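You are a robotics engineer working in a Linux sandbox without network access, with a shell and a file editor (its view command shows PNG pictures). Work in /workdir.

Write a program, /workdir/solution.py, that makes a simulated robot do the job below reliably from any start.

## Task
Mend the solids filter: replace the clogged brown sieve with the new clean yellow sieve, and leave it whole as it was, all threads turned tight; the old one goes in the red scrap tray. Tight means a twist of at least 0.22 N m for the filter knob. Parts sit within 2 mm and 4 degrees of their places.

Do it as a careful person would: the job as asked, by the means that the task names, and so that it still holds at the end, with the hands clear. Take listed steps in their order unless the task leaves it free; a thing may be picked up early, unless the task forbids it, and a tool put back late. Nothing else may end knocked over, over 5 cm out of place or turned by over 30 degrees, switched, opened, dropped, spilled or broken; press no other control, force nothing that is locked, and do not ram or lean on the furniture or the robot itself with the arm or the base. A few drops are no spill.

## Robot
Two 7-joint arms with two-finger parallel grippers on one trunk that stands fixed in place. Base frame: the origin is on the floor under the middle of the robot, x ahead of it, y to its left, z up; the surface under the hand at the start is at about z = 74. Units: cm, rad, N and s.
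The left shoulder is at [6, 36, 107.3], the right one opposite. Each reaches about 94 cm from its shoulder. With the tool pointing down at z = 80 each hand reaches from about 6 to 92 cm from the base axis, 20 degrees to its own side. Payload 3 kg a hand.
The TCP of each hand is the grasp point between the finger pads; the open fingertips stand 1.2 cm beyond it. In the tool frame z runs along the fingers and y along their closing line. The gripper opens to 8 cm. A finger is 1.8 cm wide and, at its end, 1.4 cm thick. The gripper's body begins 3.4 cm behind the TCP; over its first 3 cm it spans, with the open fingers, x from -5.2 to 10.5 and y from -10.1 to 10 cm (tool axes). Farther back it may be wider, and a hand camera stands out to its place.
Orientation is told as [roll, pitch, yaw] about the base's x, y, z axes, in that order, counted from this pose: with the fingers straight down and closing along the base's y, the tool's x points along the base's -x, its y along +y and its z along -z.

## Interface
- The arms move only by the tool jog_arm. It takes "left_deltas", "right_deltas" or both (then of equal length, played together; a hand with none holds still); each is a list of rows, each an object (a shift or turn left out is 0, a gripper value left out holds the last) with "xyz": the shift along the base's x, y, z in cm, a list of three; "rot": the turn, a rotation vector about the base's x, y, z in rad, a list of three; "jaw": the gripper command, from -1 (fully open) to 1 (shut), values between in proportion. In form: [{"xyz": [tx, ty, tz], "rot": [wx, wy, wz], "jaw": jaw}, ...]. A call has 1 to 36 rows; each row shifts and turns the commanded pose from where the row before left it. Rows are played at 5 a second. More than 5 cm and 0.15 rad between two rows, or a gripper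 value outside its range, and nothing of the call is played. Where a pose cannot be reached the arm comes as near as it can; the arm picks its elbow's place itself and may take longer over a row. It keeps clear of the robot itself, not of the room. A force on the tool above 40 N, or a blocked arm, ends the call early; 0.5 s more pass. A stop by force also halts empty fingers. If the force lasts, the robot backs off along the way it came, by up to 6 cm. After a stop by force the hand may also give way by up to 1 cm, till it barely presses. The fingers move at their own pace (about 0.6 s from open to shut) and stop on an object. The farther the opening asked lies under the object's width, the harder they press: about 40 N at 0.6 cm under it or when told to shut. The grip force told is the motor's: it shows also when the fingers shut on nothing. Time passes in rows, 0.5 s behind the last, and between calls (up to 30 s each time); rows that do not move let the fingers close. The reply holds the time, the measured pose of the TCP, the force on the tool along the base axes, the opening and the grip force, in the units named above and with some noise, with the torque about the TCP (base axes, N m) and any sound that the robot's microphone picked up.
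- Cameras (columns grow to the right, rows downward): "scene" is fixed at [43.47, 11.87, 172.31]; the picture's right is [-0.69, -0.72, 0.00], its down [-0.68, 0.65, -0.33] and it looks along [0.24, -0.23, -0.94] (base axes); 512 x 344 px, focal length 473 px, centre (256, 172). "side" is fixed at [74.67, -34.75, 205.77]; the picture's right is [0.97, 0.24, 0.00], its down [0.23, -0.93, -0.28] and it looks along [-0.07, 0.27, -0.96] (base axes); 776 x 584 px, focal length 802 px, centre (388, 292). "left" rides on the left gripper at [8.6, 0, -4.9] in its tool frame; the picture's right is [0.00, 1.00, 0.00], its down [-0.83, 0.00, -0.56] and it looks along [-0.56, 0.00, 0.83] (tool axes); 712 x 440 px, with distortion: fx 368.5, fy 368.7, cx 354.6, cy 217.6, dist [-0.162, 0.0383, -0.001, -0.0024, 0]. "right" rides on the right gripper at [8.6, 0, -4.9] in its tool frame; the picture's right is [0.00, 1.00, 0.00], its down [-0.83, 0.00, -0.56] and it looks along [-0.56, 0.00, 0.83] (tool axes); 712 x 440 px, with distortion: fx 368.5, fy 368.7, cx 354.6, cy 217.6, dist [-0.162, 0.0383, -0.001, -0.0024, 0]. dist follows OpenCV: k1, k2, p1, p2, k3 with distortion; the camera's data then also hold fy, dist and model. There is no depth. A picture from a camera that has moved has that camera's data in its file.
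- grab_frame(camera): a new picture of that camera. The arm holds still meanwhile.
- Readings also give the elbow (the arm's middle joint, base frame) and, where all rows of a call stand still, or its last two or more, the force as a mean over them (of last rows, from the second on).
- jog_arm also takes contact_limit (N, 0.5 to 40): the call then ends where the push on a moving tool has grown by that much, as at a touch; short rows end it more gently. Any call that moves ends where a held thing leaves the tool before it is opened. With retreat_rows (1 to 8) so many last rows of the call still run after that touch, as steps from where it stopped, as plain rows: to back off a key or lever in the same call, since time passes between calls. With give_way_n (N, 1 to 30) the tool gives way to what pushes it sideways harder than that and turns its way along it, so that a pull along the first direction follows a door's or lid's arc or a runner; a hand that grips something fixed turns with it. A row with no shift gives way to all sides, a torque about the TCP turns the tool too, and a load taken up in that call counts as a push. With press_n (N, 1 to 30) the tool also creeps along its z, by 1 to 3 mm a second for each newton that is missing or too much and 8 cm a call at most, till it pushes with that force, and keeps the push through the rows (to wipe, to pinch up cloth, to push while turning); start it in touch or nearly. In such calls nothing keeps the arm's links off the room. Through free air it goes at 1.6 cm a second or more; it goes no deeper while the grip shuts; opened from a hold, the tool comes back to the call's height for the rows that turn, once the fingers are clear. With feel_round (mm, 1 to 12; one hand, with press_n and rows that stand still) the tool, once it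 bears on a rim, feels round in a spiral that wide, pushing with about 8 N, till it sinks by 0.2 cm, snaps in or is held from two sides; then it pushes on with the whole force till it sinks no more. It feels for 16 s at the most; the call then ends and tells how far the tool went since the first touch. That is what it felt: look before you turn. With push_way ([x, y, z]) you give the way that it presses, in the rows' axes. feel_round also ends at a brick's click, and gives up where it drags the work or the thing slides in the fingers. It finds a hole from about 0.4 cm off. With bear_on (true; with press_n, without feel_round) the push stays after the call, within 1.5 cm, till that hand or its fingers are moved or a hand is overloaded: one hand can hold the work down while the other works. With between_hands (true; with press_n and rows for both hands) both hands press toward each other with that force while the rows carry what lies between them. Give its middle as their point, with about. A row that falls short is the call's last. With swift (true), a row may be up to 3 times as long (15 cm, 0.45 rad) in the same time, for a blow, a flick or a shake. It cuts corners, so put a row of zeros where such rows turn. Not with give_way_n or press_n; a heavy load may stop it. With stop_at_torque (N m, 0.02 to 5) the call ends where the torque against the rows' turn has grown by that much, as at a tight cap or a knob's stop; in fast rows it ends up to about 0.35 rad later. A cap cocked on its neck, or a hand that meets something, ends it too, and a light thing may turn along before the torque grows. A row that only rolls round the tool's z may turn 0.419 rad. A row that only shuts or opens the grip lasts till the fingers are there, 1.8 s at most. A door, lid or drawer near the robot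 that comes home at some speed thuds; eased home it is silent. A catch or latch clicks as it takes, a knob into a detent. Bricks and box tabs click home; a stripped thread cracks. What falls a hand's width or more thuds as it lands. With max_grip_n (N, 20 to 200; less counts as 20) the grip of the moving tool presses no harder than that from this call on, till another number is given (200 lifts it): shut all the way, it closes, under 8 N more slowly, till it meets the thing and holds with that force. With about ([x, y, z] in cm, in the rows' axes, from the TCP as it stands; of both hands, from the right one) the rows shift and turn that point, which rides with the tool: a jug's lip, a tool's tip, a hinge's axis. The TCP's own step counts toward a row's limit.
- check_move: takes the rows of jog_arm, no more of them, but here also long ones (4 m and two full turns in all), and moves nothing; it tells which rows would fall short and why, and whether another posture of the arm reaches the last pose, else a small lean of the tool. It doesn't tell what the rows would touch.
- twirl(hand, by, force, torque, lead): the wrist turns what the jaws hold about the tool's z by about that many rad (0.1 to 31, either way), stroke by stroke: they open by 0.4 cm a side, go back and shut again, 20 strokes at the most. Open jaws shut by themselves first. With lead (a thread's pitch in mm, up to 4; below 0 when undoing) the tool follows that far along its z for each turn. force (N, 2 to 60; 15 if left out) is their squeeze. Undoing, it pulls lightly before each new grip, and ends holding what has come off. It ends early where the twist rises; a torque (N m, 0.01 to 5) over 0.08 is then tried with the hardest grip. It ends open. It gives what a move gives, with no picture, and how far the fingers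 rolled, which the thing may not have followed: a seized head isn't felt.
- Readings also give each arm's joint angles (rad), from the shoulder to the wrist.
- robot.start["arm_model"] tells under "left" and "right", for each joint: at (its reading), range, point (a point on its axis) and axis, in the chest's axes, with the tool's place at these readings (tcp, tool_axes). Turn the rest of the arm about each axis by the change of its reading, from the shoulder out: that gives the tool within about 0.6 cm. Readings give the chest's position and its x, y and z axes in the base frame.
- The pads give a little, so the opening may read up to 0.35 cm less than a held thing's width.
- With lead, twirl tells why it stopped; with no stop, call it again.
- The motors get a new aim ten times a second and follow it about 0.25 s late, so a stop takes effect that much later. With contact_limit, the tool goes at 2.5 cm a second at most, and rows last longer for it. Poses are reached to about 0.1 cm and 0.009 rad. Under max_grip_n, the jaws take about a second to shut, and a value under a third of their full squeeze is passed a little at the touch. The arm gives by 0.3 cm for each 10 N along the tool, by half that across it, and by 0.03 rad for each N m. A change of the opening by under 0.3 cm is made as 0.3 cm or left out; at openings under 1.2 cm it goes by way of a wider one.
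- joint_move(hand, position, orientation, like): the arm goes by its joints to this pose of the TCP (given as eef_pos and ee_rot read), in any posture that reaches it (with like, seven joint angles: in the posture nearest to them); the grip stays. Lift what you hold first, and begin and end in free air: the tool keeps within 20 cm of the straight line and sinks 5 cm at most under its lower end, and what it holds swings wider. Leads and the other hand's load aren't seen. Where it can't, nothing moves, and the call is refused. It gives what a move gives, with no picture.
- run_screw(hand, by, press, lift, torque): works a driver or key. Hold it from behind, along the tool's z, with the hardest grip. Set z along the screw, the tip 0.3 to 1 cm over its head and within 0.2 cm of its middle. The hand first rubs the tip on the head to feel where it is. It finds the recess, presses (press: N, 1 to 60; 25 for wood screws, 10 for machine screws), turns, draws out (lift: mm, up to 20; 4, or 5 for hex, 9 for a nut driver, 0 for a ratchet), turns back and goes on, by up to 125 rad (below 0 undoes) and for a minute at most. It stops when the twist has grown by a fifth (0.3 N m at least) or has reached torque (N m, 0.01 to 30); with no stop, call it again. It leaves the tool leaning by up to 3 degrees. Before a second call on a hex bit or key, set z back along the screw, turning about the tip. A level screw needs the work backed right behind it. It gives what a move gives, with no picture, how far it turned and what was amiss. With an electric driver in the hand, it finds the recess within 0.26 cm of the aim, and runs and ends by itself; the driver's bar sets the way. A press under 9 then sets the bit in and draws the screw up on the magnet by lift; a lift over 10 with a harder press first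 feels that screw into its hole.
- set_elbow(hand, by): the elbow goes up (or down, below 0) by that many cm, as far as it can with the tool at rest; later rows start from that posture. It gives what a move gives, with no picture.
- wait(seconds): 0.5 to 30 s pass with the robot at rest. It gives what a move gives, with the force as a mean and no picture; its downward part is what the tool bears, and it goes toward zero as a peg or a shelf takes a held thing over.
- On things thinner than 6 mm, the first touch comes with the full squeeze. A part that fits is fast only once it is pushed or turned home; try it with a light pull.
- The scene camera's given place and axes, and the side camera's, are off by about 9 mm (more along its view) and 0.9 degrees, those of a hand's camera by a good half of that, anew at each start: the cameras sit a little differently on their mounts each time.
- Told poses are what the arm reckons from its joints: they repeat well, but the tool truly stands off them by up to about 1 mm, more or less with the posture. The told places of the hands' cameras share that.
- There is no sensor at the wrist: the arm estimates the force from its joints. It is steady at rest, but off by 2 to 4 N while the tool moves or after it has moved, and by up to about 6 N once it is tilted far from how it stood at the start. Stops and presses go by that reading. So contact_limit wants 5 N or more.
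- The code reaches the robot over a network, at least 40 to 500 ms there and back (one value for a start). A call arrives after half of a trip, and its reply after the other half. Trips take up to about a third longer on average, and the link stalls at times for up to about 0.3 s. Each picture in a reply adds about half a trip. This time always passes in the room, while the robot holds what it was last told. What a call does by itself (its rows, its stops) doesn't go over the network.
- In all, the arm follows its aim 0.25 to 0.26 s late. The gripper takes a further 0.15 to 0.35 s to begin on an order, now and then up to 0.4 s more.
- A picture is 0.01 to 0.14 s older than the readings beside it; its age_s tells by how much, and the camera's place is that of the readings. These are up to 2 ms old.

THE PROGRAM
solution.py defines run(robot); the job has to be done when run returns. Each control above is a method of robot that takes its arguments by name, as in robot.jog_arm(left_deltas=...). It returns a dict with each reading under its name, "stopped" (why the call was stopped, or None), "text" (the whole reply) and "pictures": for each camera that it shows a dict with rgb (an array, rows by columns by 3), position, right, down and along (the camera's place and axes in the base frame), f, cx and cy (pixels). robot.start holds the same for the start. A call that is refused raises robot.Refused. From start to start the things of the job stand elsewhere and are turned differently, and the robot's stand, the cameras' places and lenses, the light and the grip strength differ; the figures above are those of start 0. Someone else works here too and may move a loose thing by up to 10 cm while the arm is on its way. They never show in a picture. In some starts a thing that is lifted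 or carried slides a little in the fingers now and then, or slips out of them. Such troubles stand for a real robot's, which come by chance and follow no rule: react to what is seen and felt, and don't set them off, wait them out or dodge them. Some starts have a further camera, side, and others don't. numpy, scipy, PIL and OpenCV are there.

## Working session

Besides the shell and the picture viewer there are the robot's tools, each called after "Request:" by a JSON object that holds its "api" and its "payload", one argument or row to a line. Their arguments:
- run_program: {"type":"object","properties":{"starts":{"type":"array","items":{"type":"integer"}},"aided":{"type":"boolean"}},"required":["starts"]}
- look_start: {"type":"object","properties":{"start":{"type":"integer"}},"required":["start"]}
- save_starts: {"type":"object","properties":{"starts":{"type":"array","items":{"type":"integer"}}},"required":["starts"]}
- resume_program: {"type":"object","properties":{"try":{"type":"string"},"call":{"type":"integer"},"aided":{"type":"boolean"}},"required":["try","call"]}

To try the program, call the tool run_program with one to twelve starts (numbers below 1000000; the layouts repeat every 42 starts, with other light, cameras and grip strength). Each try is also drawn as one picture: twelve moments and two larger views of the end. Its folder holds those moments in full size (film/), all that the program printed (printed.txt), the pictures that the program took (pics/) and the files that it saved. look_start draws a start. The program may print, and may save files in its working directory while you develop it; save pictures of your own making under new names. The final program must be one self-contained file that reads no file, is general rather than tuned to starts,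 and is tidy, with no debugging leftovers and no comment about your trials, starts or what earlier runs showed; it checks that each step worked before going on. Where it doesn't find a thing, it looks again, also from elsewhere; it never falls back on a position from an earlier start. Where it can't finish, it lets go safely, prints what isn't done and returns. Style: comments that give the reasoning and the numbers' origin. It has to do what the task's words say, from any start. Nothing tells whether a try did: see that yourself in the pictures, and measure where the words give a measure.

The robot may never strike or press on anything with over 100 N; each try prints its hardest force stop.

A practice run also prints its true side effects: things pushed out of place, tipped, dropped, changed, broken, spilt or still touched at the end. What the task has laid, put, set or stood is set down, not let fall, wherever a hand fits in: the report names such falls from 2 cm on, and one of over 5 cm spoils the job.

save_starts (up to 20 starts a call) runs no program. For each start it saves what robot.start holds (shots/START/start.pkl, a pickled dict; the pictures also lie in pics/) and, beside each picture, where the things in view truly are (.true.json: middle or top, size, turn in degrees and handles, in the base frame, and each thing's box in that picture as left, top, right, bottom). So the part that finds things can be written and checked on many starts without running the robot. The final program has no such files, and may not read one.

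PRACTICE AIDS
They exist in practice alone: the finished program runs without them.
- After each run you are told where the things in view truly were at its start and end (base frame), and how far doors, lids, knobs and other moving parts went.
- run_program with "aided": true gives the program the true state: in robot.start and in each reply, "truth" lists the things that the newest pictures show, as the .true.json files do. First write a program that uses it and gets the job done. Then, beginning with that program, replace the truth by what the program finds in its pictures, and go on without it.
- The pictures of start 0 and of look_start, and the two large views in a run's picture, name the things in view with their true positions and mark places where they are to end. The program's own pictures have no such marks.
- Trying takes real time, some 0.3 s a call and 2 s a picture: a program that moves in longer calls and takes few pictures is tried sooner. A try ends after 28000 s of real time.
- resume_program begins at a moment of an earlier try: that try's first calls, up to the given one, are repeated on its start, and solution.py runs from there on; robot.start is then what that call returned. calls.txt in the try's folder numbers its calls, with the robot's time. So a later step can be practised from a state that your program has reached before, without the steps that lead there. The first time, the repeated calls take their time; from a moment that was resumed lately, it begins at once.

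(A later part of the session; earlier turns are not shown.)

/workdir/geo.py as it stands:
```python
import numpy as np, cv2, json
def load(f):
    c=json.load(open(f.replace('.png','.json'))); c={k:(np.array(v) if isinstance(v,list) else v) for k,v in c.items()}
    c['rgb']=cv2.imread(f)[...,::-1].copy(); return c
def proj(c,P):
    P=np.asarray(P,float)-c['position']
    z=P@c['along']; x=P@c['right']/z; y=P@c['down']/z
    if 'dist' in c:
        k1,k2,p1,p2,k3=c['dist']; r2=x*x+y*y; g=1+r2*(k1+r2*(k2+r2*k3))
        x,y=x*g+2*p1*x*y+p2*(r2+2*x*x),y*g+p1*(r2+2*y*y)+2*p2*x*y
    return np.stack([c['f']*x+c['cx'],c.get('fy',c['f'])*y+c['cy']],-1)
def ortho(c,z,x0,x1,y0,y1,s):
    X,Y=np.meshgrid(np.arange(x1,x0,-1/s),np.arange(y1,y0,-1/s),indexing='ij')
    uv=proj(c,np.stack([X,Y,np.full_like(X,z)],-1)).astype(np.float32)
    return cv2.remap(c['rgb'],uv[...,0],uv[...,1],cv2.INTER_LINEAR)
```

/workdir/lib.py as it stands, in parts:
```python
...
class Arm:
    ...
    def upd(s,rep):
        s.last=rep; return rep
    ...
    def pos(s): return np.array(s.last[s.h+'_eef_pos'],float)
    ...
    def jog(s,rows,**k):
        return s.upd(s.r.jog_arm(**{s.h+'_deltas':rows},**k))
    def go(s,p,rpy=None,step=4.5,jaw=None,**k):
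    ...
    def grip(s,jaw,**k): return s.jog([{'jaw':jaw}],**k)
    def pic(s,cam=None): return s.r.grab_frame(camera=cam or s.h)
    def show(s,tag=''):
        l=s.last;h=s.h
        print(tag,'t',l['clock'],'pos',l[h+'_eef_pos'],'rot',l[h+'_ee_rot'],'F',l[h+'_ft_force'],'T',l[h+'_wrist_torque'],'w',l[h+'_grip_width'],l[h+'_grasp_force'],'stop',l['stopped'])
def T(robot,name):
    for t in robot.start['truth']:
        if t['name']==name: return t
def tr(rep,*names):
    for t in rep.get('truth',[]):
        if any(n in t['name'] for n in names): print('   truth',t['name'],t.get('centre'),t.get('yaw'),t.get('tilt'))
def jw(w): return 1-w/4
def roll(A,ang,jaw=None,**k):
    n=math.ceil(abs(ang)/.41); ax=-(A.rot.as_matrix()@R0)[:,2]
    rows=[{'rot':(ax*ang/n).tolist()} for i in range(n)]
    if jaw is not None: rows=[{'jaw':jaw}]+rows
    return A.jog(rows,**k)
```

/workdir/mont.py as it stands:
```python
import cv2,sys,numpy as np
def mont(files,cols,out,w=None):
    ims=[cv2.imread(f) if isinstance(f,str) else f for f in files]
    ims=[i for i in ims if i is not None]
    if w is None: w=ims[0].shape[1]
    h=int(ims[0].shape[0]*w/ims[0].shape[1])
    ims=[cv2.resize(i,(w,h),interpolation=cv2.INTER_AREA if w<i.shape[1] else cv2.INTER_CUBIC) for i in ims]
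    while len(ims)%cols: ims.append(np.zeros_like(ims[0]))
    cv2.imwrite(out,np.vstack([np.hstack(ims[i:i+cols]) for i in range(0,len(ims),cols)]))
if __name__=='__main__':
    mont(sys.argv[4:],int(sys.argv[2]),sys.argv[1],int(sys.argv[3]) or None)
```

View /workdir/v/m1.png

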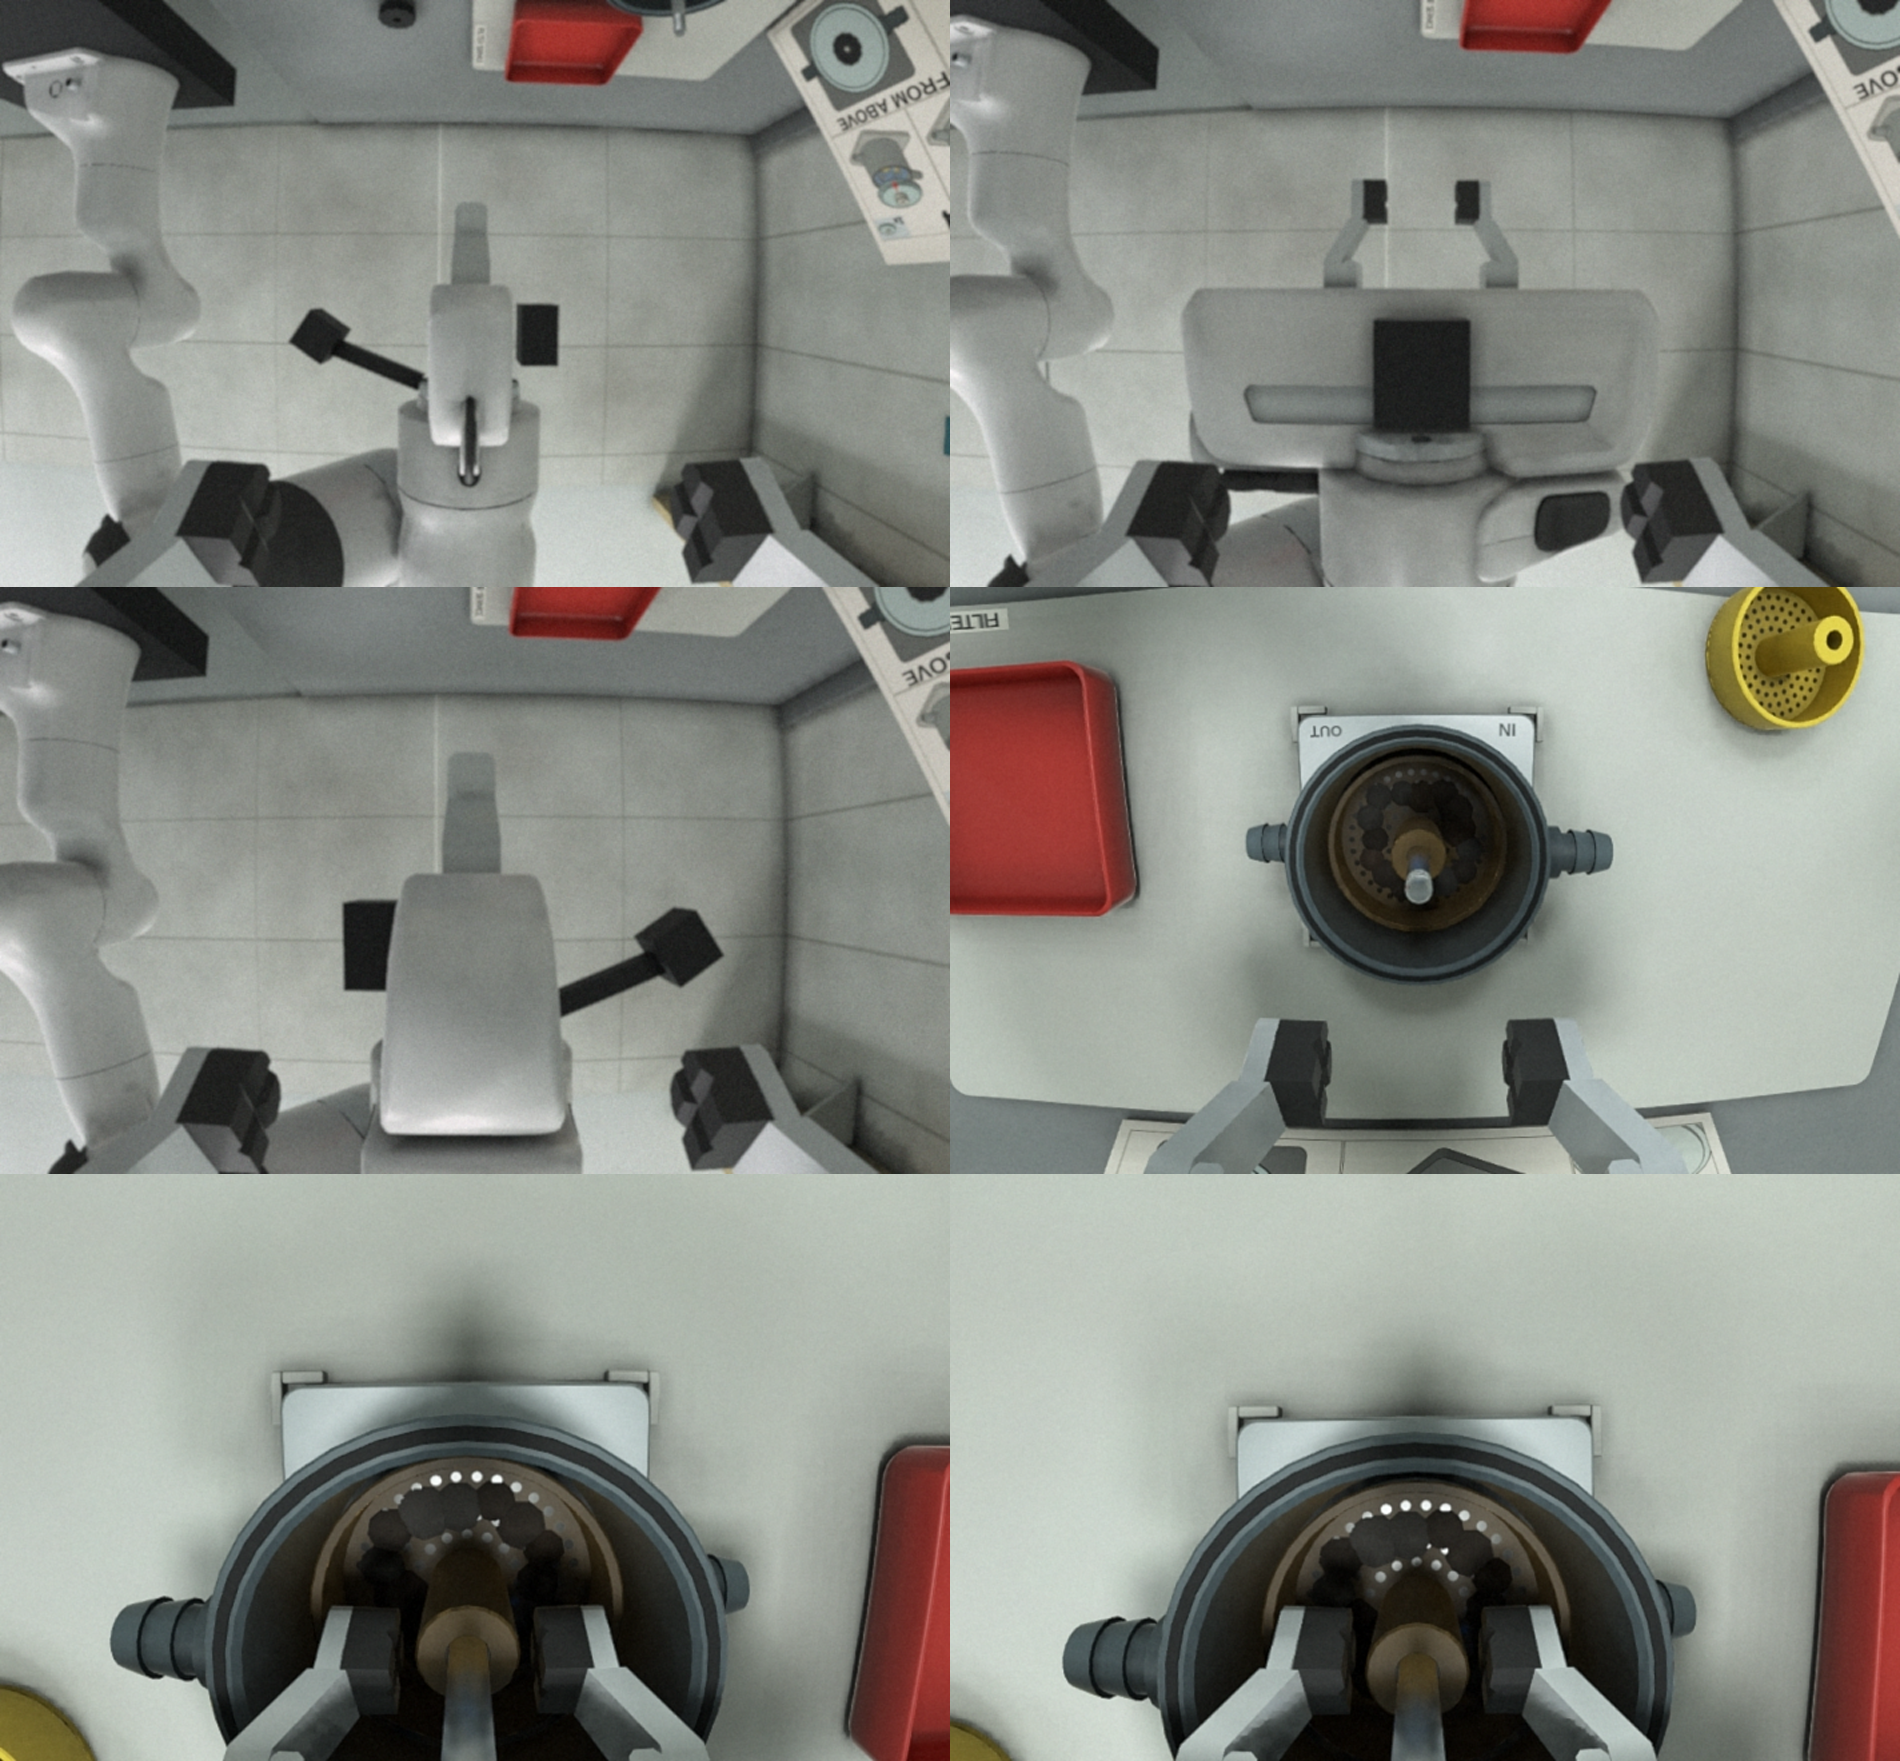

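```bash
cd /workdir; cat > t3.py <<'E'
import pickle,numpy as np
from scipy.spatial.transform import Rotation as Rot
np.set_printoptions(precision=3,suppress=True,linewidth=200)
R0=np.diag([-1.,1.,-1.])
for s in range(0,46,2):
    d=pickle.load(open(f'shots/{s}/start.pkl','rb'))
    for h in ('left','right')[s//2%2:][:1]:
        c=d['pictures'][h]; R=Rot.from_euler('xyz',d[h+'_ee_rot']).as_matrix()@R0
        print(s,h,R.T@(c['position']-d[h+'_eef_pos']),R.T@c['along'],c['rgb'].shape,c['f'],c['cx'],c['cy'],c.get('dist'),c.get('model'),d[h+'_ee_rot'],d['arm_model'][h]['point'][0],np.median(c['rgb'].reshape(-1,3),0))
E
python3 t3.py; python3 mont.py v/m1.png 4 500 $(for s in 1 2 3 4 5 6 7 8 9 10; do echo shots/$s/pics/000_left.png shots/$s/pics/000_right.png; done)
```

```text
0 left [ 8.59  0.03 -4.85] [-0.562  0.001  0.827] (440, 712, 3) 368.5 354.6 217.6 [-0.162  0.038 -0.001 -0.002  0.   ] radial [0.0, 0.0, 0.0] [6.0, 36.0, 0.0] [126. 130. 126.]
2 right [ 8.67 -0.01 -4.77] [-0.563  0.     0.826] (440, 712, 3) 368.5 354.6 217.6 [-0.162  0.038 -0.001 -0.002  0.   ] radial [0.0, 0.0, 0.0] [6.0, -36.0, 0.0] [139. 143. 145.]
4 left [ 8.59  0.01 -4.84] [-0.563 -0.     0.826] (440, 712, 3) 368.5 354.6 217.6 [-0.162  0.038 -0.001 -0.002  0.   ] radial [0.0, 0.0, 0.0] [6.0, 36.0, 0.0] [136. 141. 139.]
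6 right [ 8.66   0.126 -4.983] [-0.563 -0.001  0.826] (440, 712, 3) 368.5 354.6 217.6 [-0.162  0.038 -0.001 -0.002  0.   ] radial [-0.002, 0.002, 0.003] [6.0, -36.0, 0.0] [111. 106. 102.]
8 left [ 8.61   0.003 -4.843] [-0.562  0.     0.827] (440, 712, 3) 368.5 354.6 217.6 [-0.162  0.038 -0.001 -0.002  0.   ] radial [0.0, 0.002, -0.002] [6.0, 36.0, 0.0] [137. 146. 142.]
10 right [ 8.745 -0.01  -5.011] [-0.562  0.     0.827] (440, 712, 3) 368.5 354.6 217.6 [-0.162  0.038 -0.001 -0.002  0.   ] radial [0.0, 0.001, 0.0] [6.0, -36.0, 0.0] [130. 133. 126.]
12 left [ 8.53  0.02 -4.68] [-0.563 -0.001  0.826] (440, 712, 3) 368.5 354.6 217.6 [-0.162  0.038 -0.001 -0.002  0.   ] radial [0.0, 0.0, 0.0] [6.0, 36.0, 0.0] [132. 138. 136.]
14 right [ 8.78 -0.05 -5.01] [-0.563  0.001  0.827] (440, 712, 3) 368.5 354.6 217.6 [-0.162  0.038 -0.001 -0.002  0.   ] radial [0.0, 0.0, 0.0] [6.0, -36.0, 0.0] [ 95. 107. 109.]
16 left [ 8.625  0.01  -4.854] [-0.562 -0.002  0.827] (440, 712, 3) 368.5 354.6 217.6 [-0.162  0.038 -0.001 -0.002  0.   ] radial [0.0, 0.003, 0.0] [6.0, 36.0, 0.0] [118. 120. 108.]
18 right [ 8.56 -0.11 -4.95] [-0.561 -0.001  0.828] (440, 712, 3) 368.5 354.6 217.6 [-0.162  0.038 -0.001 -0.002  0.   ] radial [0.0, 0.0, 0.0] [6.0, -36.0, 0.0] [117. 127. 132.]
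20 left [ 8.6    0.003 -4.883] [-0.563 -0.001  0.827] (440, 712, 3) 368.5 354.6 217.6 [-0.162  0.038 -0.001 -0.002  0.   ] radial [0.002, 0.002, -0.002] [6.0, 36.0, 0.0] [97. 98. 93.]
22 right [ 8.75  -0.017 -4.99 ] [-0.562 -0.002  0.827] (440, 712, 3) 368.5 354.6 217.6 [-0.162  0.038 -0.001 -0.002  0.   ] radial [0.0, 0.0, -0.002] [6.0, -36.0, 0.0] [127. 136. 139.]
24 left [ 8.6   0.01 -4.87] [-0.562 -0.002  0.827] (440, 712, 3) 368.5 354.6 217.6 [-0.162  0.038 -0.001 -0.002  0.   ] radial [0.0, 0.0, 0.0] [6.0, 36.0, 0.0] [104. 113. 117.]
26 right [ 8.58   0.126 -4.993] [-0.563 -0.001  0.826] (440, 712, 3) 368.5 354.6 217.6 [-0.162  0.038 -0.001 -0.002  0.   ] radial [-0.002, 0.002, 0.003] [6.0, -36.0, 0.0] [115. 116. 113.]
28 left [ 8.58  0.03 -4.85] [-0.563 -0.002  0.826] (440, 712, 3) 368.5 354.6 217.6 [-0.162  0.038 -0.001 -0.002  0.   ] radial [0.0, 0.0, 0.0] [6.0, 36.0, 0.0] [109. 114. 109.]
30 right [ 8.65  0.1  -5.  ] [-0.562 -0.     0.827] (440, 712, 3) 368.5 354.6 217.6 [-0.162  0.038 -0.001 -0.002  0.   ] radial [0.0, 0.0, 0.0] [6.0, -36.0, 0.0] [127. 121. 112.]
32 left [ 8.6  -0.04 -4.85] [-0.563  0.001  0.827] (440, 712, 3) 368.5 354.6 217.6 [-0.162  0.038 -0.001 -0.002  0.   ] radial [0.0, 0.0, 0.0] [6.0, 36.0, 0.0] [111. 118. 120.]
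34 right [ 8.8    0.001 -5.02 ] [-0.561 -0.     0.828] (440, 712, 3) 368.5 354.6 217.6 [-0.162  0.038 -0.001 -0.002  0.   ] radial [0.0, 0.0, -0.001] [6.0, -36.0, 0.0] [109. 121. 123.]
36 left [ 8.61  0.02 -4.86] [-0.563  0.001  0.827] (440, 712, 3) 368.5 354.6 217.6 [-0.162  0.038 -0.001 -0.002  0.   ] radial [-0.002, 0.0, 0.0] [6.0, 36.0, 0.0] [134. 145. 144.]
38 right [ 8.74  0.1  -4.96] [-0.562  0.001  0.827] (440, 712, 3) 368.5 354.6 217.6 [-0.162  0.038 -0.001 -0.002  0.   ] radial [0.0, 0.0, 0.0] [6.0, -36.0, 0.0] [142. 137. 131.]
40 left [ 8.6  -0.01 -4.88] [-0.562 -0.001  0.827] (440, 712, 3) 368.5 354.6 217.6 [-0.162  0.038 -0.001 -0.002  0.   ] radial [0.0, 0.0, 0.0] [6.0, 36.0, 0.0] [150. 153. 156.]
42 right [ 8.63  0.17 -5.01] [-0.562 -0.001  0.827] (440, 712, 3) 368.5 354.6 217.6 [-0.162  0.038 -0.001 -0.002  0.   ] radial [0.0, 0.0, 0.0] [6.0, -36.0, 0.0] [115. 117. 116.]
44 left [ 8.58  0.01 -4.85] [-0.561  0.     0.828] (440, 712, 3) 368.5 354.6 217.6 [-0.162  0.038 -0.001 -0.002  0.   ] radial [0.0, 0.0, 0.0] [6.0, 36.0, 0.0] [125. 134. 134.]
```

View /workdir/v/m1.png

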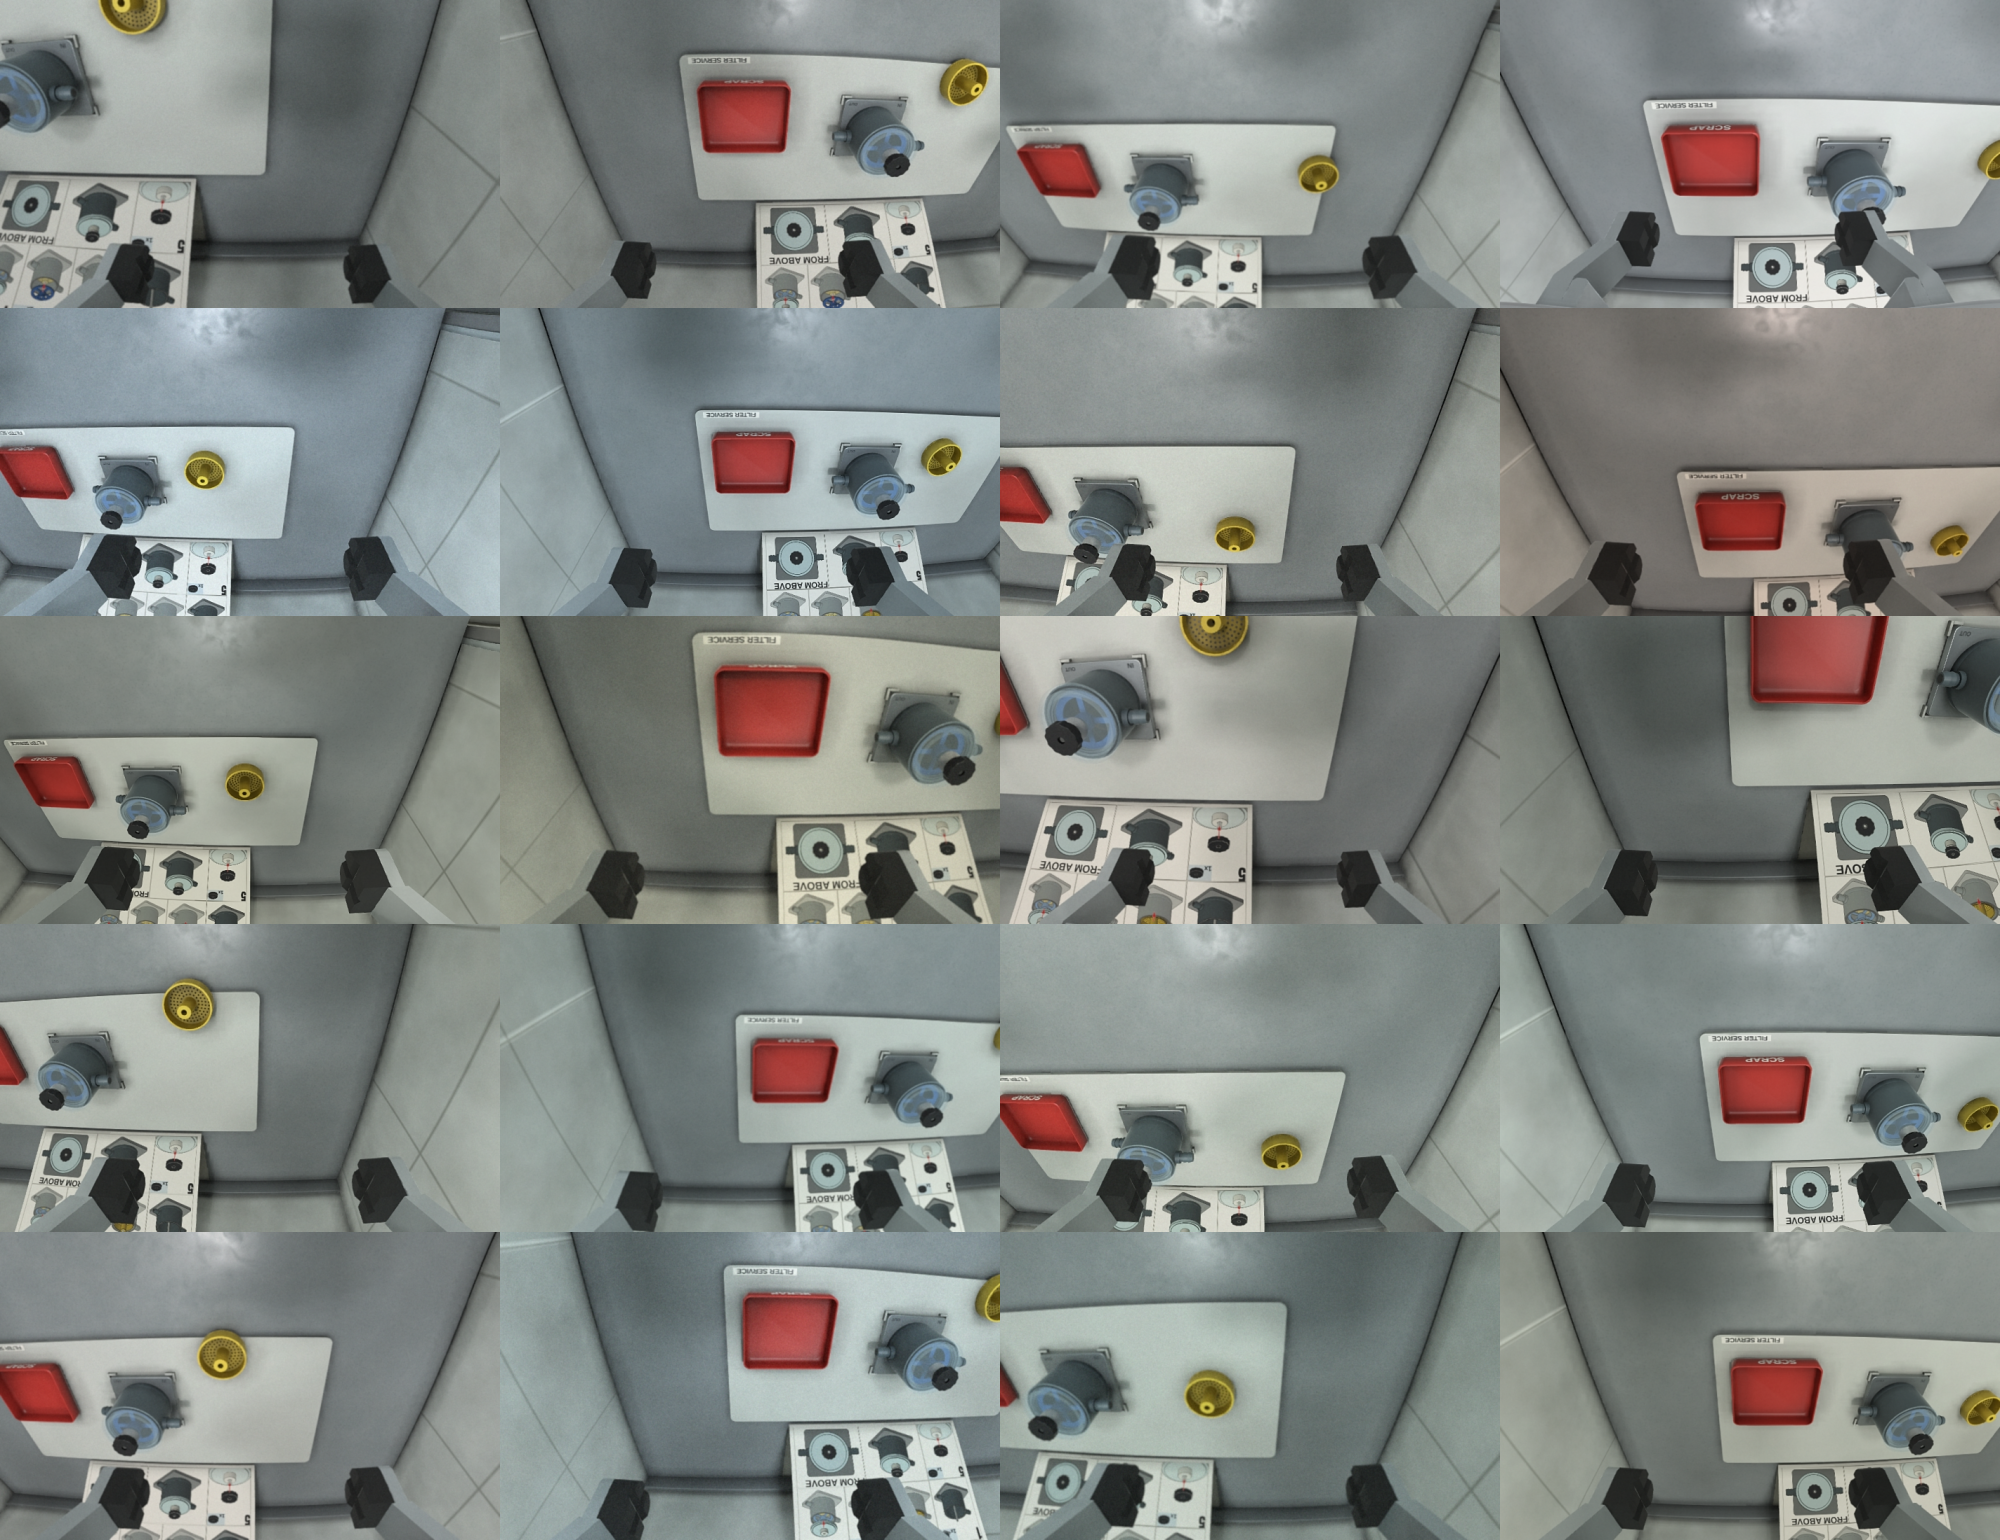

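```bash
cd /workdir; cat > t4.py <<'E'
from geo import *
import glob,re
from scipy.spatial.transform import Rotation as Rot
np.set_printoptions(precision=3,suppress=True,linewidth=200)
R0=np.diag([-1.,1.,-1.])
def chk(f,p,r):
    c=load(f); R=Rot.from_euler('xyz',r).as_matrix()@R0
    print(f[-14:],p,r,R.T@(c['position']-p),R.T@c['along'],R.T@c['right'], 'world diff',c['position']-p-R@np.array([8.6,0,-4.9]))
fs=sorted(glob.glob('runs/007_start0/pics/*_right.png'))[1:]
P=[([68.11, -1.57, 92.9],[-0.003, 0.003, 0.0]),([68.13, -1.51, 92.98],[0.003, -0.007, -2.079]),([68.12, -1.5, 92.99],[0.005, 0.004, 2.389]),([68.14, -1.59, 92.91],[0.0, 0.003, 0.593]),([68.07, -1.55, 92.97],[-0.005, 0.002, -1.009]),([68.05, -1.48, 88.29],[-0.005, -0.007, -2.083]),([68.05, -1.5, 88.47],[-0.005, -0.005, -2.084]),([68.11, -1.45, 89.06],[0.0, -0.007, -2.086]),([68.12, -1.49, 91.96],[-0.004, 0.002, -0.005]),([47.08, -21.93, 75.56],[0.002, -0.005, -0.005])]
for f,(p,r) in zip(fs,P): chk(f,p,r)
fs=sorted(glob.glob('runs/008_start0/pics/*_right.png'))[-10:]
L=[l for l in open('runs/008_start0/printed.txt') if l.startswith('probe')]
for f,l in zip(fs,L):
    m=re.search(r'pos (\[.*?\]) rot (\[.*?\])',l); chk(f,eval(m[1]),eval(m[2]))
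chk('runs/008_start0/pics/137_left.png',[55.02, 18.9, 108.09],[-0.012, -0.981, -1.555])
E
python3 t4.py
```

```text
/003_right.png [68.11, -1.57, 92.9] [-0.003, 0.003, 0.0] [ 8.775 -0.055 -5.044] [-0.564  0.004  0.826] [ 0.003  1.    -0.002] world diff [-0.175 -0.055  0.144]
/006_right.png [68.13, -1.51, 92.98] [0.003, -0.007, -2.079] [ 8.383 -0.038 -4.979] [-0.562 -0.     0.827] [-0.002  1.    -0.001] world diff [-0.139 -0.17   0.08 ]
/008_right.png [68.12, -1.5, 92.99] [0.005, 0.004, 2.389] [ 8.535  0.121 -5.035] [-0.562  0.005  0.827] [ 0.009  1.    -0.   ] world diff [-0.13  -0.043  0.136]
/010_right.png [68.14, -1.59, 92.91] [0.0, 0.003, 0.593] [ 8.796 -0.003 -5.044] [-0.563  0.005  0.827] [0.009 1.    0.   ] world diff [-0.161 -0.112  0.144]
/013_right.png [68.07, -1.55, 92.97] [-0.005, 0.002, -1.009] [ 8.612 -0.212 -5.022] [-0.562  0.005  0.827] [ 0.008  1.    -0.001] world diff [-0.185 -0.103  0.123]
/047_right.png [68.05, -1.48, 88.29] [-0.005, -0.007, -2.083] [ 8.42  -0.087 -4.999] [-0.561  0.001  0.828] [ 0.002  1.    -0.   ] world diff [-0.163 -0.114  0.1  ]
/057_right.png [68.05, -1.5, 88.47] [-0.005, -0.005, -2.084] [ 8.471 -0.084 -5.002] [-0.562  0.001  0.827] [0.002 1.    0.   ] world diff [-0.136 -0.071  0.103]
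/066_right.png [68.11, -1.45, 89.06] [0.0, -0.007, -2.086] [ 8.438 -0.075 -4.989] [-0.562  0.001  0.827] [ 0.002  1.    -0.   ] world diff [-0.144 -0.103  0.09 ]
/071_right.png [68.12, -1.49, 91.96] [-0.004, 0.002, -0.005] [ 8.76  -0.114 -5.012] [-0.563  0.002  0.827] [ 0.002  1.    -0.001] world diff [-0.16  -0.113  0.113]
/076_right.png [47.08, -21.93, 75.56] [0.002, -0.005, -0.005] [ 8.755 -0.084 -4.994] [-0.563  0.001  0.827] [0.002 1.    0.   ] world diff [-0.156 -0.083  0.093]
/150_right.png [67.15, -1.47, 84.03] [0.003, 0.007, 3.14] [ 8.435  0.112 -5.001] [-0.562  0.001  0.827] [ 0.002  1.    -0.001] world diff [-0.166 -0.111  0.1  ]
/156_right.png [66.67, -1.47, 84.02] [-0.004, 0.005, 3.14] [ 8.446  0.126 -5.038] [-0.562  0.001  0.827] [0.001 1.    0.   ] world diff [-0.155 -0.127  0.137]
/162_right.png [66.08, -1.46, 83.82] [0.004, 0.005, 3.14] [ 8.435  0.127 -4.987] [-0.563 -0.001  0.827] [0.002 1.    0.002] world diff [-0.165 -0.126  0.087]
/167_right.png [68.06, -1.51, 83.91] [-0.007, 0.351, 3.136] [ 8.51   0.13  -5.032] [-0.563  0.     0.826] [0.001 1.    0.001] world diff [-0.131 -0.13   0.092]
/173_right.png [67.6, -1.42, 83.74] [0.002, 0.351, -3.136] [ 8.486  0.135 -5.029] [-0.563 -0.     0.827] [0.    1.    0.001] world diff [-0.151 -0.136  0.082]
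/178_right.png [68.2, -1.47, 83.77] [0.0, 0.499, 3.138] [ 8.498  0.122 -5.06 ] [-0.562 -0.001  0.827] [0.001 1.    0.002] world diff [-0.166 -0.121  0.092]
/184_right.png [67.76, -1.49, 82.15] [0.0, 0.497, 3.138] [ 8.497  0.112 -5.072] [-0.562 -0.     0.827] [0.001 1.    0.001] world diff [-0.173 -0.111  0.102]
/190_right.png [68.18, -1.49, 82.17] [0.0, 0.6, 3.136] [ 8.538  0.117 -5.076] [-0.562  0.     0.827] [0.002 1.    0.001] world diff [-0.151 -0.116  0.11 ]
/195_right.png [67.78, -1.52, 82.34] [0.0, 0.6, -3.138] [ 8.543  0.065 -5.084] [-0.562 -0.     0.827] [0.001 1.    0.001] world diff [-0.151 -0.066  0.12 ]
/201_right.png [68.18, -1.46, 82.43] [-0.005, 0.7, 3.136] [ 8.551  0.096 -5.075] [-0.562 -0.     0.827] [0.001 1.    0.001] world diff [-0.151 -0.096  0.102]
s/137_left.png [55.02, 18.9, 108.09] [-0.012, -0.981, -1.555] [ 8.695  0.022 -4.902] [-0.562  0.002  0.827] [ 0.001  1.    -0.002] world diff [ 0.021  0.055 -0.078]
```

```bash
cd /workdir; cat > t5.py <<'E'
from geo import *
from mont import mont
import glob
fs7=sorted(glob.glob('runs/007_start0/pics/*_right.png'))
for i,f in enumerate(fs7): print(i,f[-13:],load(f)['position'])
def o(f,z,x,y,h=6,s=55):
    c=load(f); im=ortho(c,z,x-h,x+h,y-h,y+h,s)[...,::-1]; im=(255*(im/255.)**.6).astype('uint8').copy()
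    for k in range(0,2*h+1): cv2.line(im,(k*s,h*s-4),(k*s,h*s+4),(0,255,0),1)
    return im
ims=[o('runs/008_start0/pics/131_right.png',83.5,68.1,-1.5),o('runs/004_start0/pics/012_right.png',87.8,68.1,-1.5),o(fs7[-2],74.4,47.2,2),o(fs7[-10],74.7,46.9,-10),o('runs/004_start0/pics/022_left.png',77.8,58.2,18.1)]
a=cv2.imread(fs7[1])[300:440,110:330]; b=cv2.imread(fs7[1])[300:440,410:630]
ims.append(cv2.resize((255*(np.vstack([a[20:130],b[20:130]])/255.)**.5).astype('uint8'),(660,660),interpolation=cv2.INTER_CUBIC))
mont(ims,3,'v/m1.png')
E
python3 t5.py
```

```text
0 000_right.png [ 47.44 -28.36 117.63]
1 003_right.png [59.35 -1.61 97.97]
2 006_right.png [72.18  5.87 97.9 ]
3 008_right.png [74.27 -7.39 98.06]
4 010_right.png [60.86 -6.5  97.98]
5 013_right.png [63.33  5.63 98.01]
6 047_right.png [72.14  5.92 93.23]
7 057_right.png [72.17  5.93 93.43]
8 066_right.png [72.22  5.96 93.99]
9 071_right.png [59.37 -1.54 96.99]
10 076_right.png [ 38.3  -21.98  80.51]
11 078_right.png [ 38.3  -21.98  80.51]
12 080_right.png [ 38.13 -22.09  86.46]
13 084_right.png [59.35 -1.5  97.01]
14 086_right.png [59.34 -1.68 91.16]
15 088_right.png [59.35 -1.69 91.15]
16 091_right.png [59.4  -1.65 97.65]
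17 096_right.png [ 38.16 -10.04  82.29]
18 098_right.png [ 38.09 -10.13  82.29]
19 100_right.png [ 38.27 -10.11  88.3 ]
20 104_right.png [59.36 -1.63 96.96]
21 106_right.png [59.33 -1.54 91.07]
22 108_right.png [59.33 -1.58 89.05]
23 112_right.png [59.34 -1.6  89.31]
24 114_right.png [59.29 -1.56 96.35]
25 119_right.png [38.34  1.93 81.11]
26 121_right.png [38.34  1.94 81.1 ]
27 123_right.png [38.23  1.89 86.99]
28 127_right.png [59.3  -1.62 97.  ]
```

View /workdir/v/m1.png

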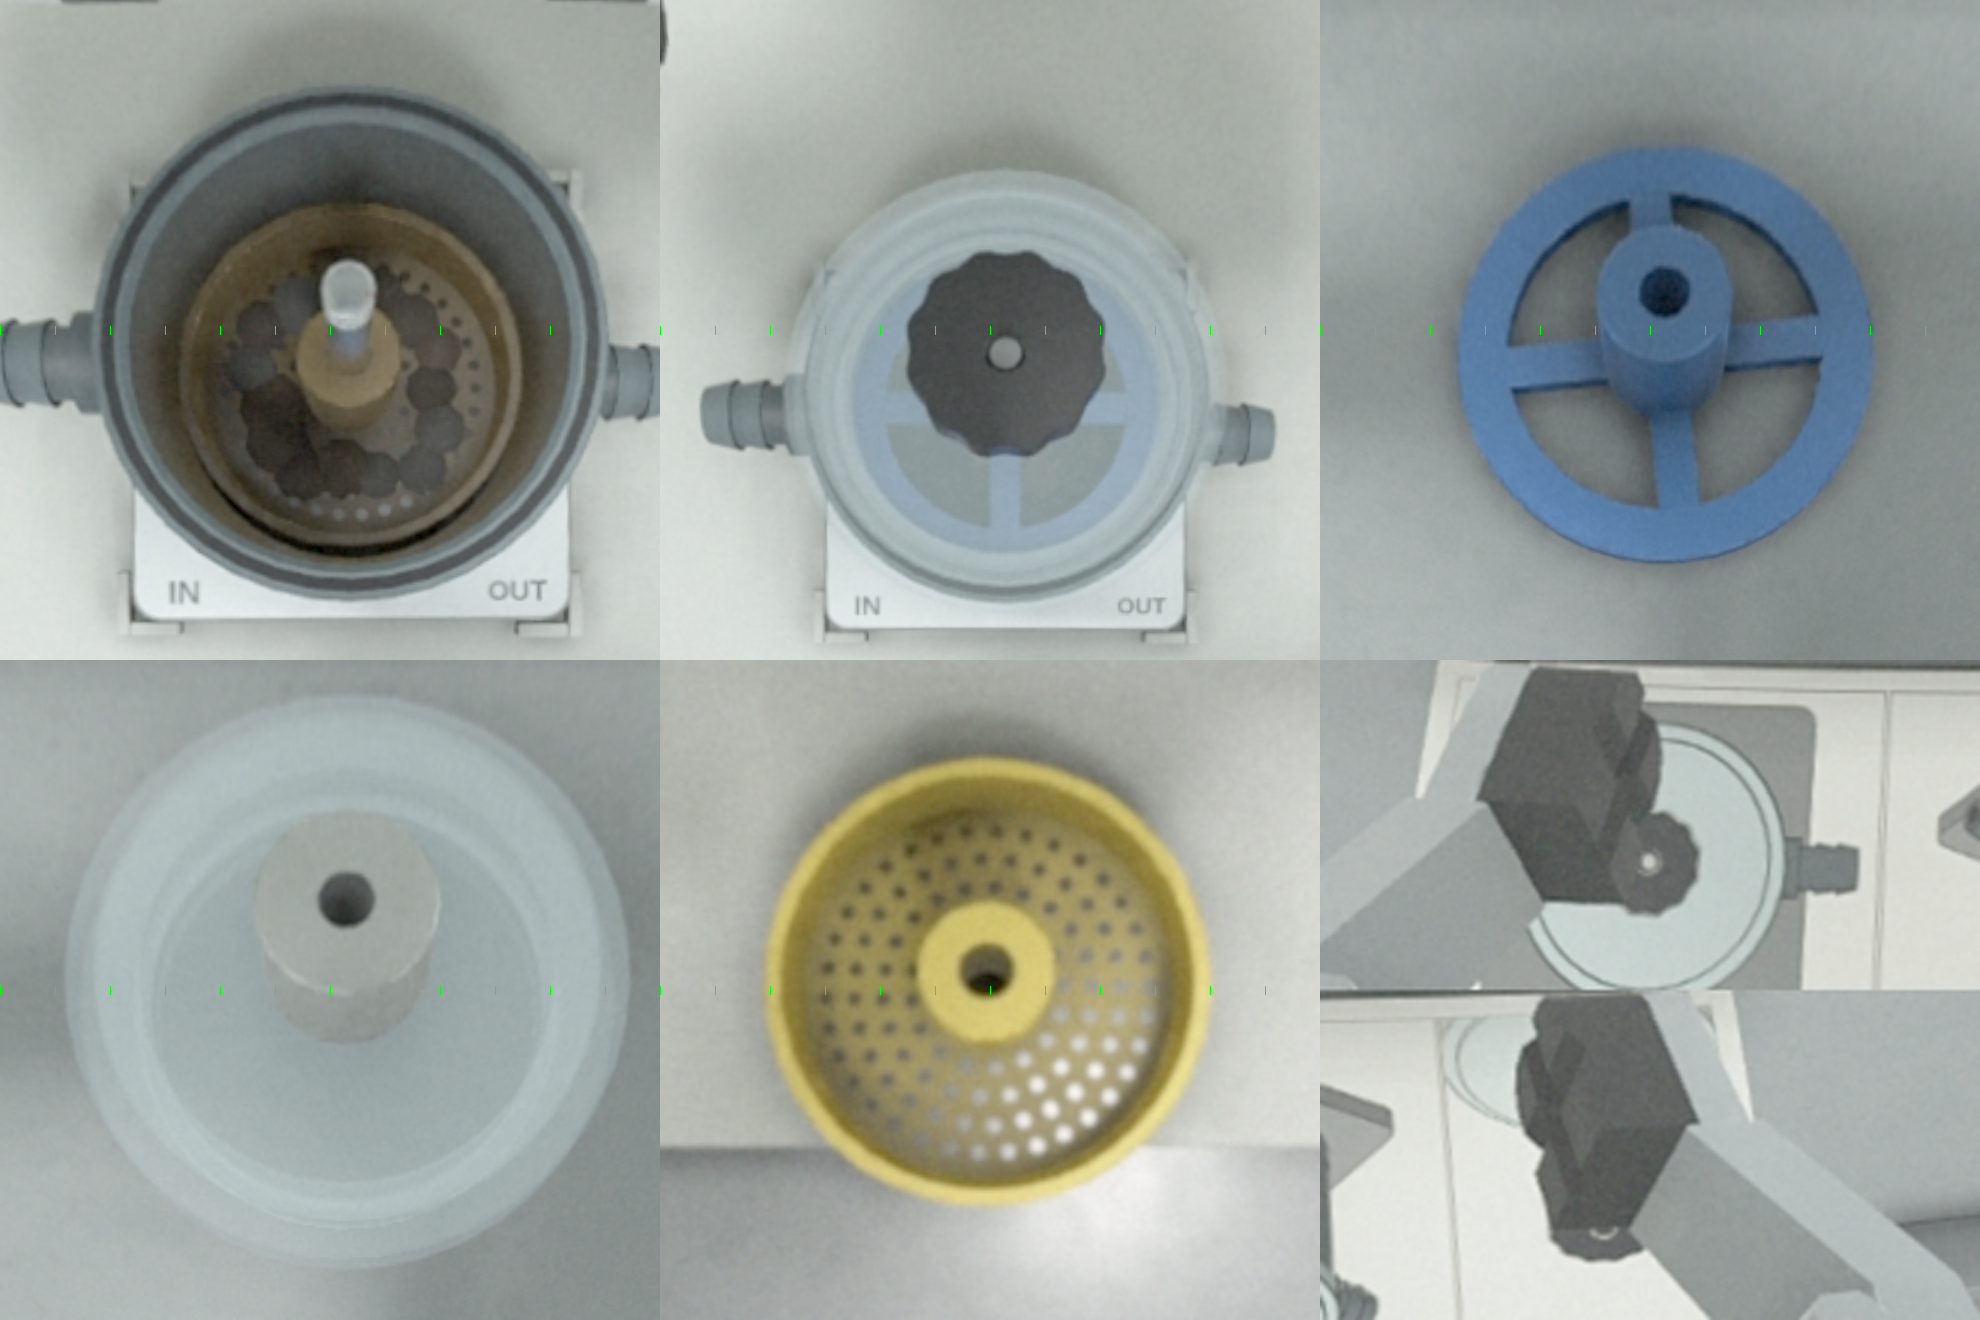

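```bash
cd /workdir; cat > body.py <<'E'
import json
LOG=[]
def snap(A,tag):
    A.jog([{}]); rep=A.pic(); LOG.append(dict(tag=tag,hand=A.h,pos=A.pos.tolist(),rot=A.last[A.h+'_ee_rot'],w=A.width,cam=rep['pictures'][A.h]['position'].tolist(),truth=rep['truth']))
    json.dump(LOG,open('log.json','w')); return rep
def run(robot):
    R=Arm(robot,'right'); L=Arm(robot,'left')
    R.upd(robot.wait(seconds=.5)); L.upd(R.last)
    k=np.array([68.1,-1.5])
    R.go([*k,90],[0,0,0],jaw=-1); snap(R,'bowl')
    R.go([*k,98],[0,0,0]); snap(R,'bowl')
    R.go([63,-1.5,88],[0,-.35,0]); snap(R,'bowl')
    R.go([*k,91],[0,0,0]); roll(R,1.5); snap(R,'bowl'); roll(R,1.6); snap(R,'bowl')
    R.go([*k,90],[0,.58,3.1]); snap(R,'bowl')
    R.go([*k,92],[0,0,3.1]); roll(R,-3.1)
    for tag,xy,z in [('new',[58.2,18.1],80),('baffle',[47.2,2],76),('lid',[46.9,-10],77.3),('knob',[47.2,-21.9],75.7)]:
        R.go([*xy,92],[0,0,0]); R.go([*xy,z+3],[0,0,0]); snap(R,tag)
        R.go([xy[0]+3,xy[1],z+4],[0,.5,0]); snap(R,tag)
        R.go([xy[0]-4,xy[1],z+2],[0,-.3,0]); snap(R,tag)
        R.go([*xy,z+8],[0,0,0]); roll(R,2.6); snap(R,tag); roll(R,-2.6)
    R.go([*k,92],[0,0,0],jaw=jw(2.9)); roll(R,3.14)
    th=.58
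    R.go([k[0]-.2,k[1],87],[0,th,3.14],step=2); R.go([k[0]-.2,k[1],84.5],[0,th,3.14],step=1); 
    R.jog([{'xyz':[0,0,(82.55-R.pos[2])/8]}]*8,contact_limit=6); R.show('down'); snap(R,'oldgrip')
    R.grip(1); R.show('gripped')
    R.jog([{'xyz':[0,0,.5]}]*22,contact_limit=10); R.show('lifted'); tr(snap(R,'oldheld'),'brown','bowl')
    R.go([65.4,-25,R.pos[2]]); R.go([65.4,-25,82]); snap(R,'oldheld'); R.jog([{'xyz':[0,0,-.25]}]*10,contact_limit=5); R.show('put')
    R.grip(jw(4)); R.go([65.4,-25,88]); tr(snap(R,'tray'),'brown'); R.go([65.4,-25,95]); 
    R.go([58.0,18.1,95]); R.go([58.0,18.1,85],[0,th,3.14]); snap(R,'new'); R.go([58.0,18.1,80.15],step=1); snap(R,'new'); R.grip(1); R.show('gripped')
    R.go([58.0,18.1,94],step=2); tr(snap(R,'newheld'),'yellow'); R.go([k[0]-.2,k[1],94]); tr(snap(R,'newheld'),'yellow','bowl'); R.show()
E
cat lib.py body.py > solution.py
```

```text
(no output)
```

Request:
{"api": "resume_program", "payload": {
  "try": "007_start0",
  "call": 102,
  "aided": true
}}

```text
start 0: the program ran to its end; ended at 308 s after 117 calls; force stops 0; side effects: none; picture: runs/009_start0/film.png
truly, at the start (base frame, cm): clean yellow sieve middle [58.2, 18.1, 77.4], turned -152.0 degrees; blue baffle middle [68.1, -1.5, 83.1], turned -90.0 degrees; clear filter lid middle [68.1, -1.5, 84.5], turned -90.0 degrees; filter knob middle [68.1, -1.5, 87.0], turned -90.0 degrees; clogged brown sieve middle [68.1, -1.5, 79.8], turned -90.0 degrees; filter scrap top [65.6, -25.0, 75.4], turned -90.0 degrees; red scrap tray middle [65.6, -25.0, 76.5], turned -90.0 degrees; solids filter bowl middle [68.1, -1.5, 81.2], turned -90.0 degrees
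truly, at the end (base frame, cm): clean yellow sieve middle [61.7, 12.6, 77.4], turned -154.0 degrees; blue baffle middle [47.2, 2.0, 74.9], turned -84.0 degrees; clear filter lid middle [46.9, -10.0, 75.6], turned -91.0 degrees; filter knob middle [47.2, -21.9, 74.8], turned -111.0 degrees; clogged brown sieve middle [65.7, -25.1, 77.8], turned -89.0 degrees; filter scrap top [65.6, -25.0, 75.4], turned -90.0 degrees; solids filter bowl middle [68.1, -1.5, 81.2], turned -90.0 degrees; work board middle [71.1, -1.5, 74.8], turned -90.0 degrees; red scrap tray middle [65.6, -25.0, 76.5], turned -90.0 degrees; leaflet middle [98.1, -1.5, 87.3], turned -90.0 degrees
down t 268.6 pos [67.85, -1.44, 82.56] rot [-0.005, 0.578, 3.133] F [-0.6, 0.3, -1.5] T [-0.05, -0.23, 0.04] w 2.81 0.0 stop None
gripped t 271.6 pos [67.85, -1.46, 82.56] rot [-0.005, 0.578, 3.133] F [-1.0, 0.3, -1.3] T [-0.03, -0.22, 0.03] w 2.13 27.4 stop None
lifted t 276.7 pos [67.91, -1.47, 93.56] rot [-0.005, 0.578, 3.131] F [0.2, 1.8, -2.7] T [-0.19, -0.16, -0.13] w 2.13 27.2 stop None
   truth clogged brown sieve [68.1, -1.5, 90.8] -89.0 0
   truth solids filter bowl [68.1, -1.5, 81.2] -90.0 0
put t 285.1 pos [65.46, -25.09, 80.57] rot [-0.005, 0.578, 3.133] F [-0.2, 3.4, -1.5] T [-0.14, -0.14, -0.24] w 2.13 27.0 stop stopped in row 8 (right hand): the force on the tool changed by as much as was asked; the commanded pose now lies on the row's line, as far along as the tool got
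   truth clogged brown sieve [65.7, -25.1, 77.8] -89.0 0
gripped t 301.4 pos [58.07, 17.57, 94.54] rot [-0.005, 0.578, 3.133] F [-0.4, 0.0, 0.7] T [-0.04, -0.23, -0.05] w 0.0 16.9 stop None
   truth clean yellow sieve [61.7, 12.6, 77.4] -154.0 0
   truth clean yellow sieve [61.7, 12.6, 77.4] -154.0 0
   truth solids filter bowl [68.1, -1.5, 81.2] -90.0 0
 t 307.9 pos [67.97, -1.5, 93.97] rot [-0.005, 0.578, 3.133] F [0.8, 3.0, -2.8] T [-0.29, -0.11, -0.02] w 0.0 17.1 stop None
```

```bash
cd /workdir; ls runs/009*; tail -2 runs/009*/calls.txt; python3 mont.py v/m1.png 4 500 $(ls runs/009_start0/pics/*_right.png | tail -8)
```

```text
calls.txt
film
film.png
log.json
pics
printed.txt
solution.py
218 307.9 s jog_arm
219 308.2 s grab_frame
```

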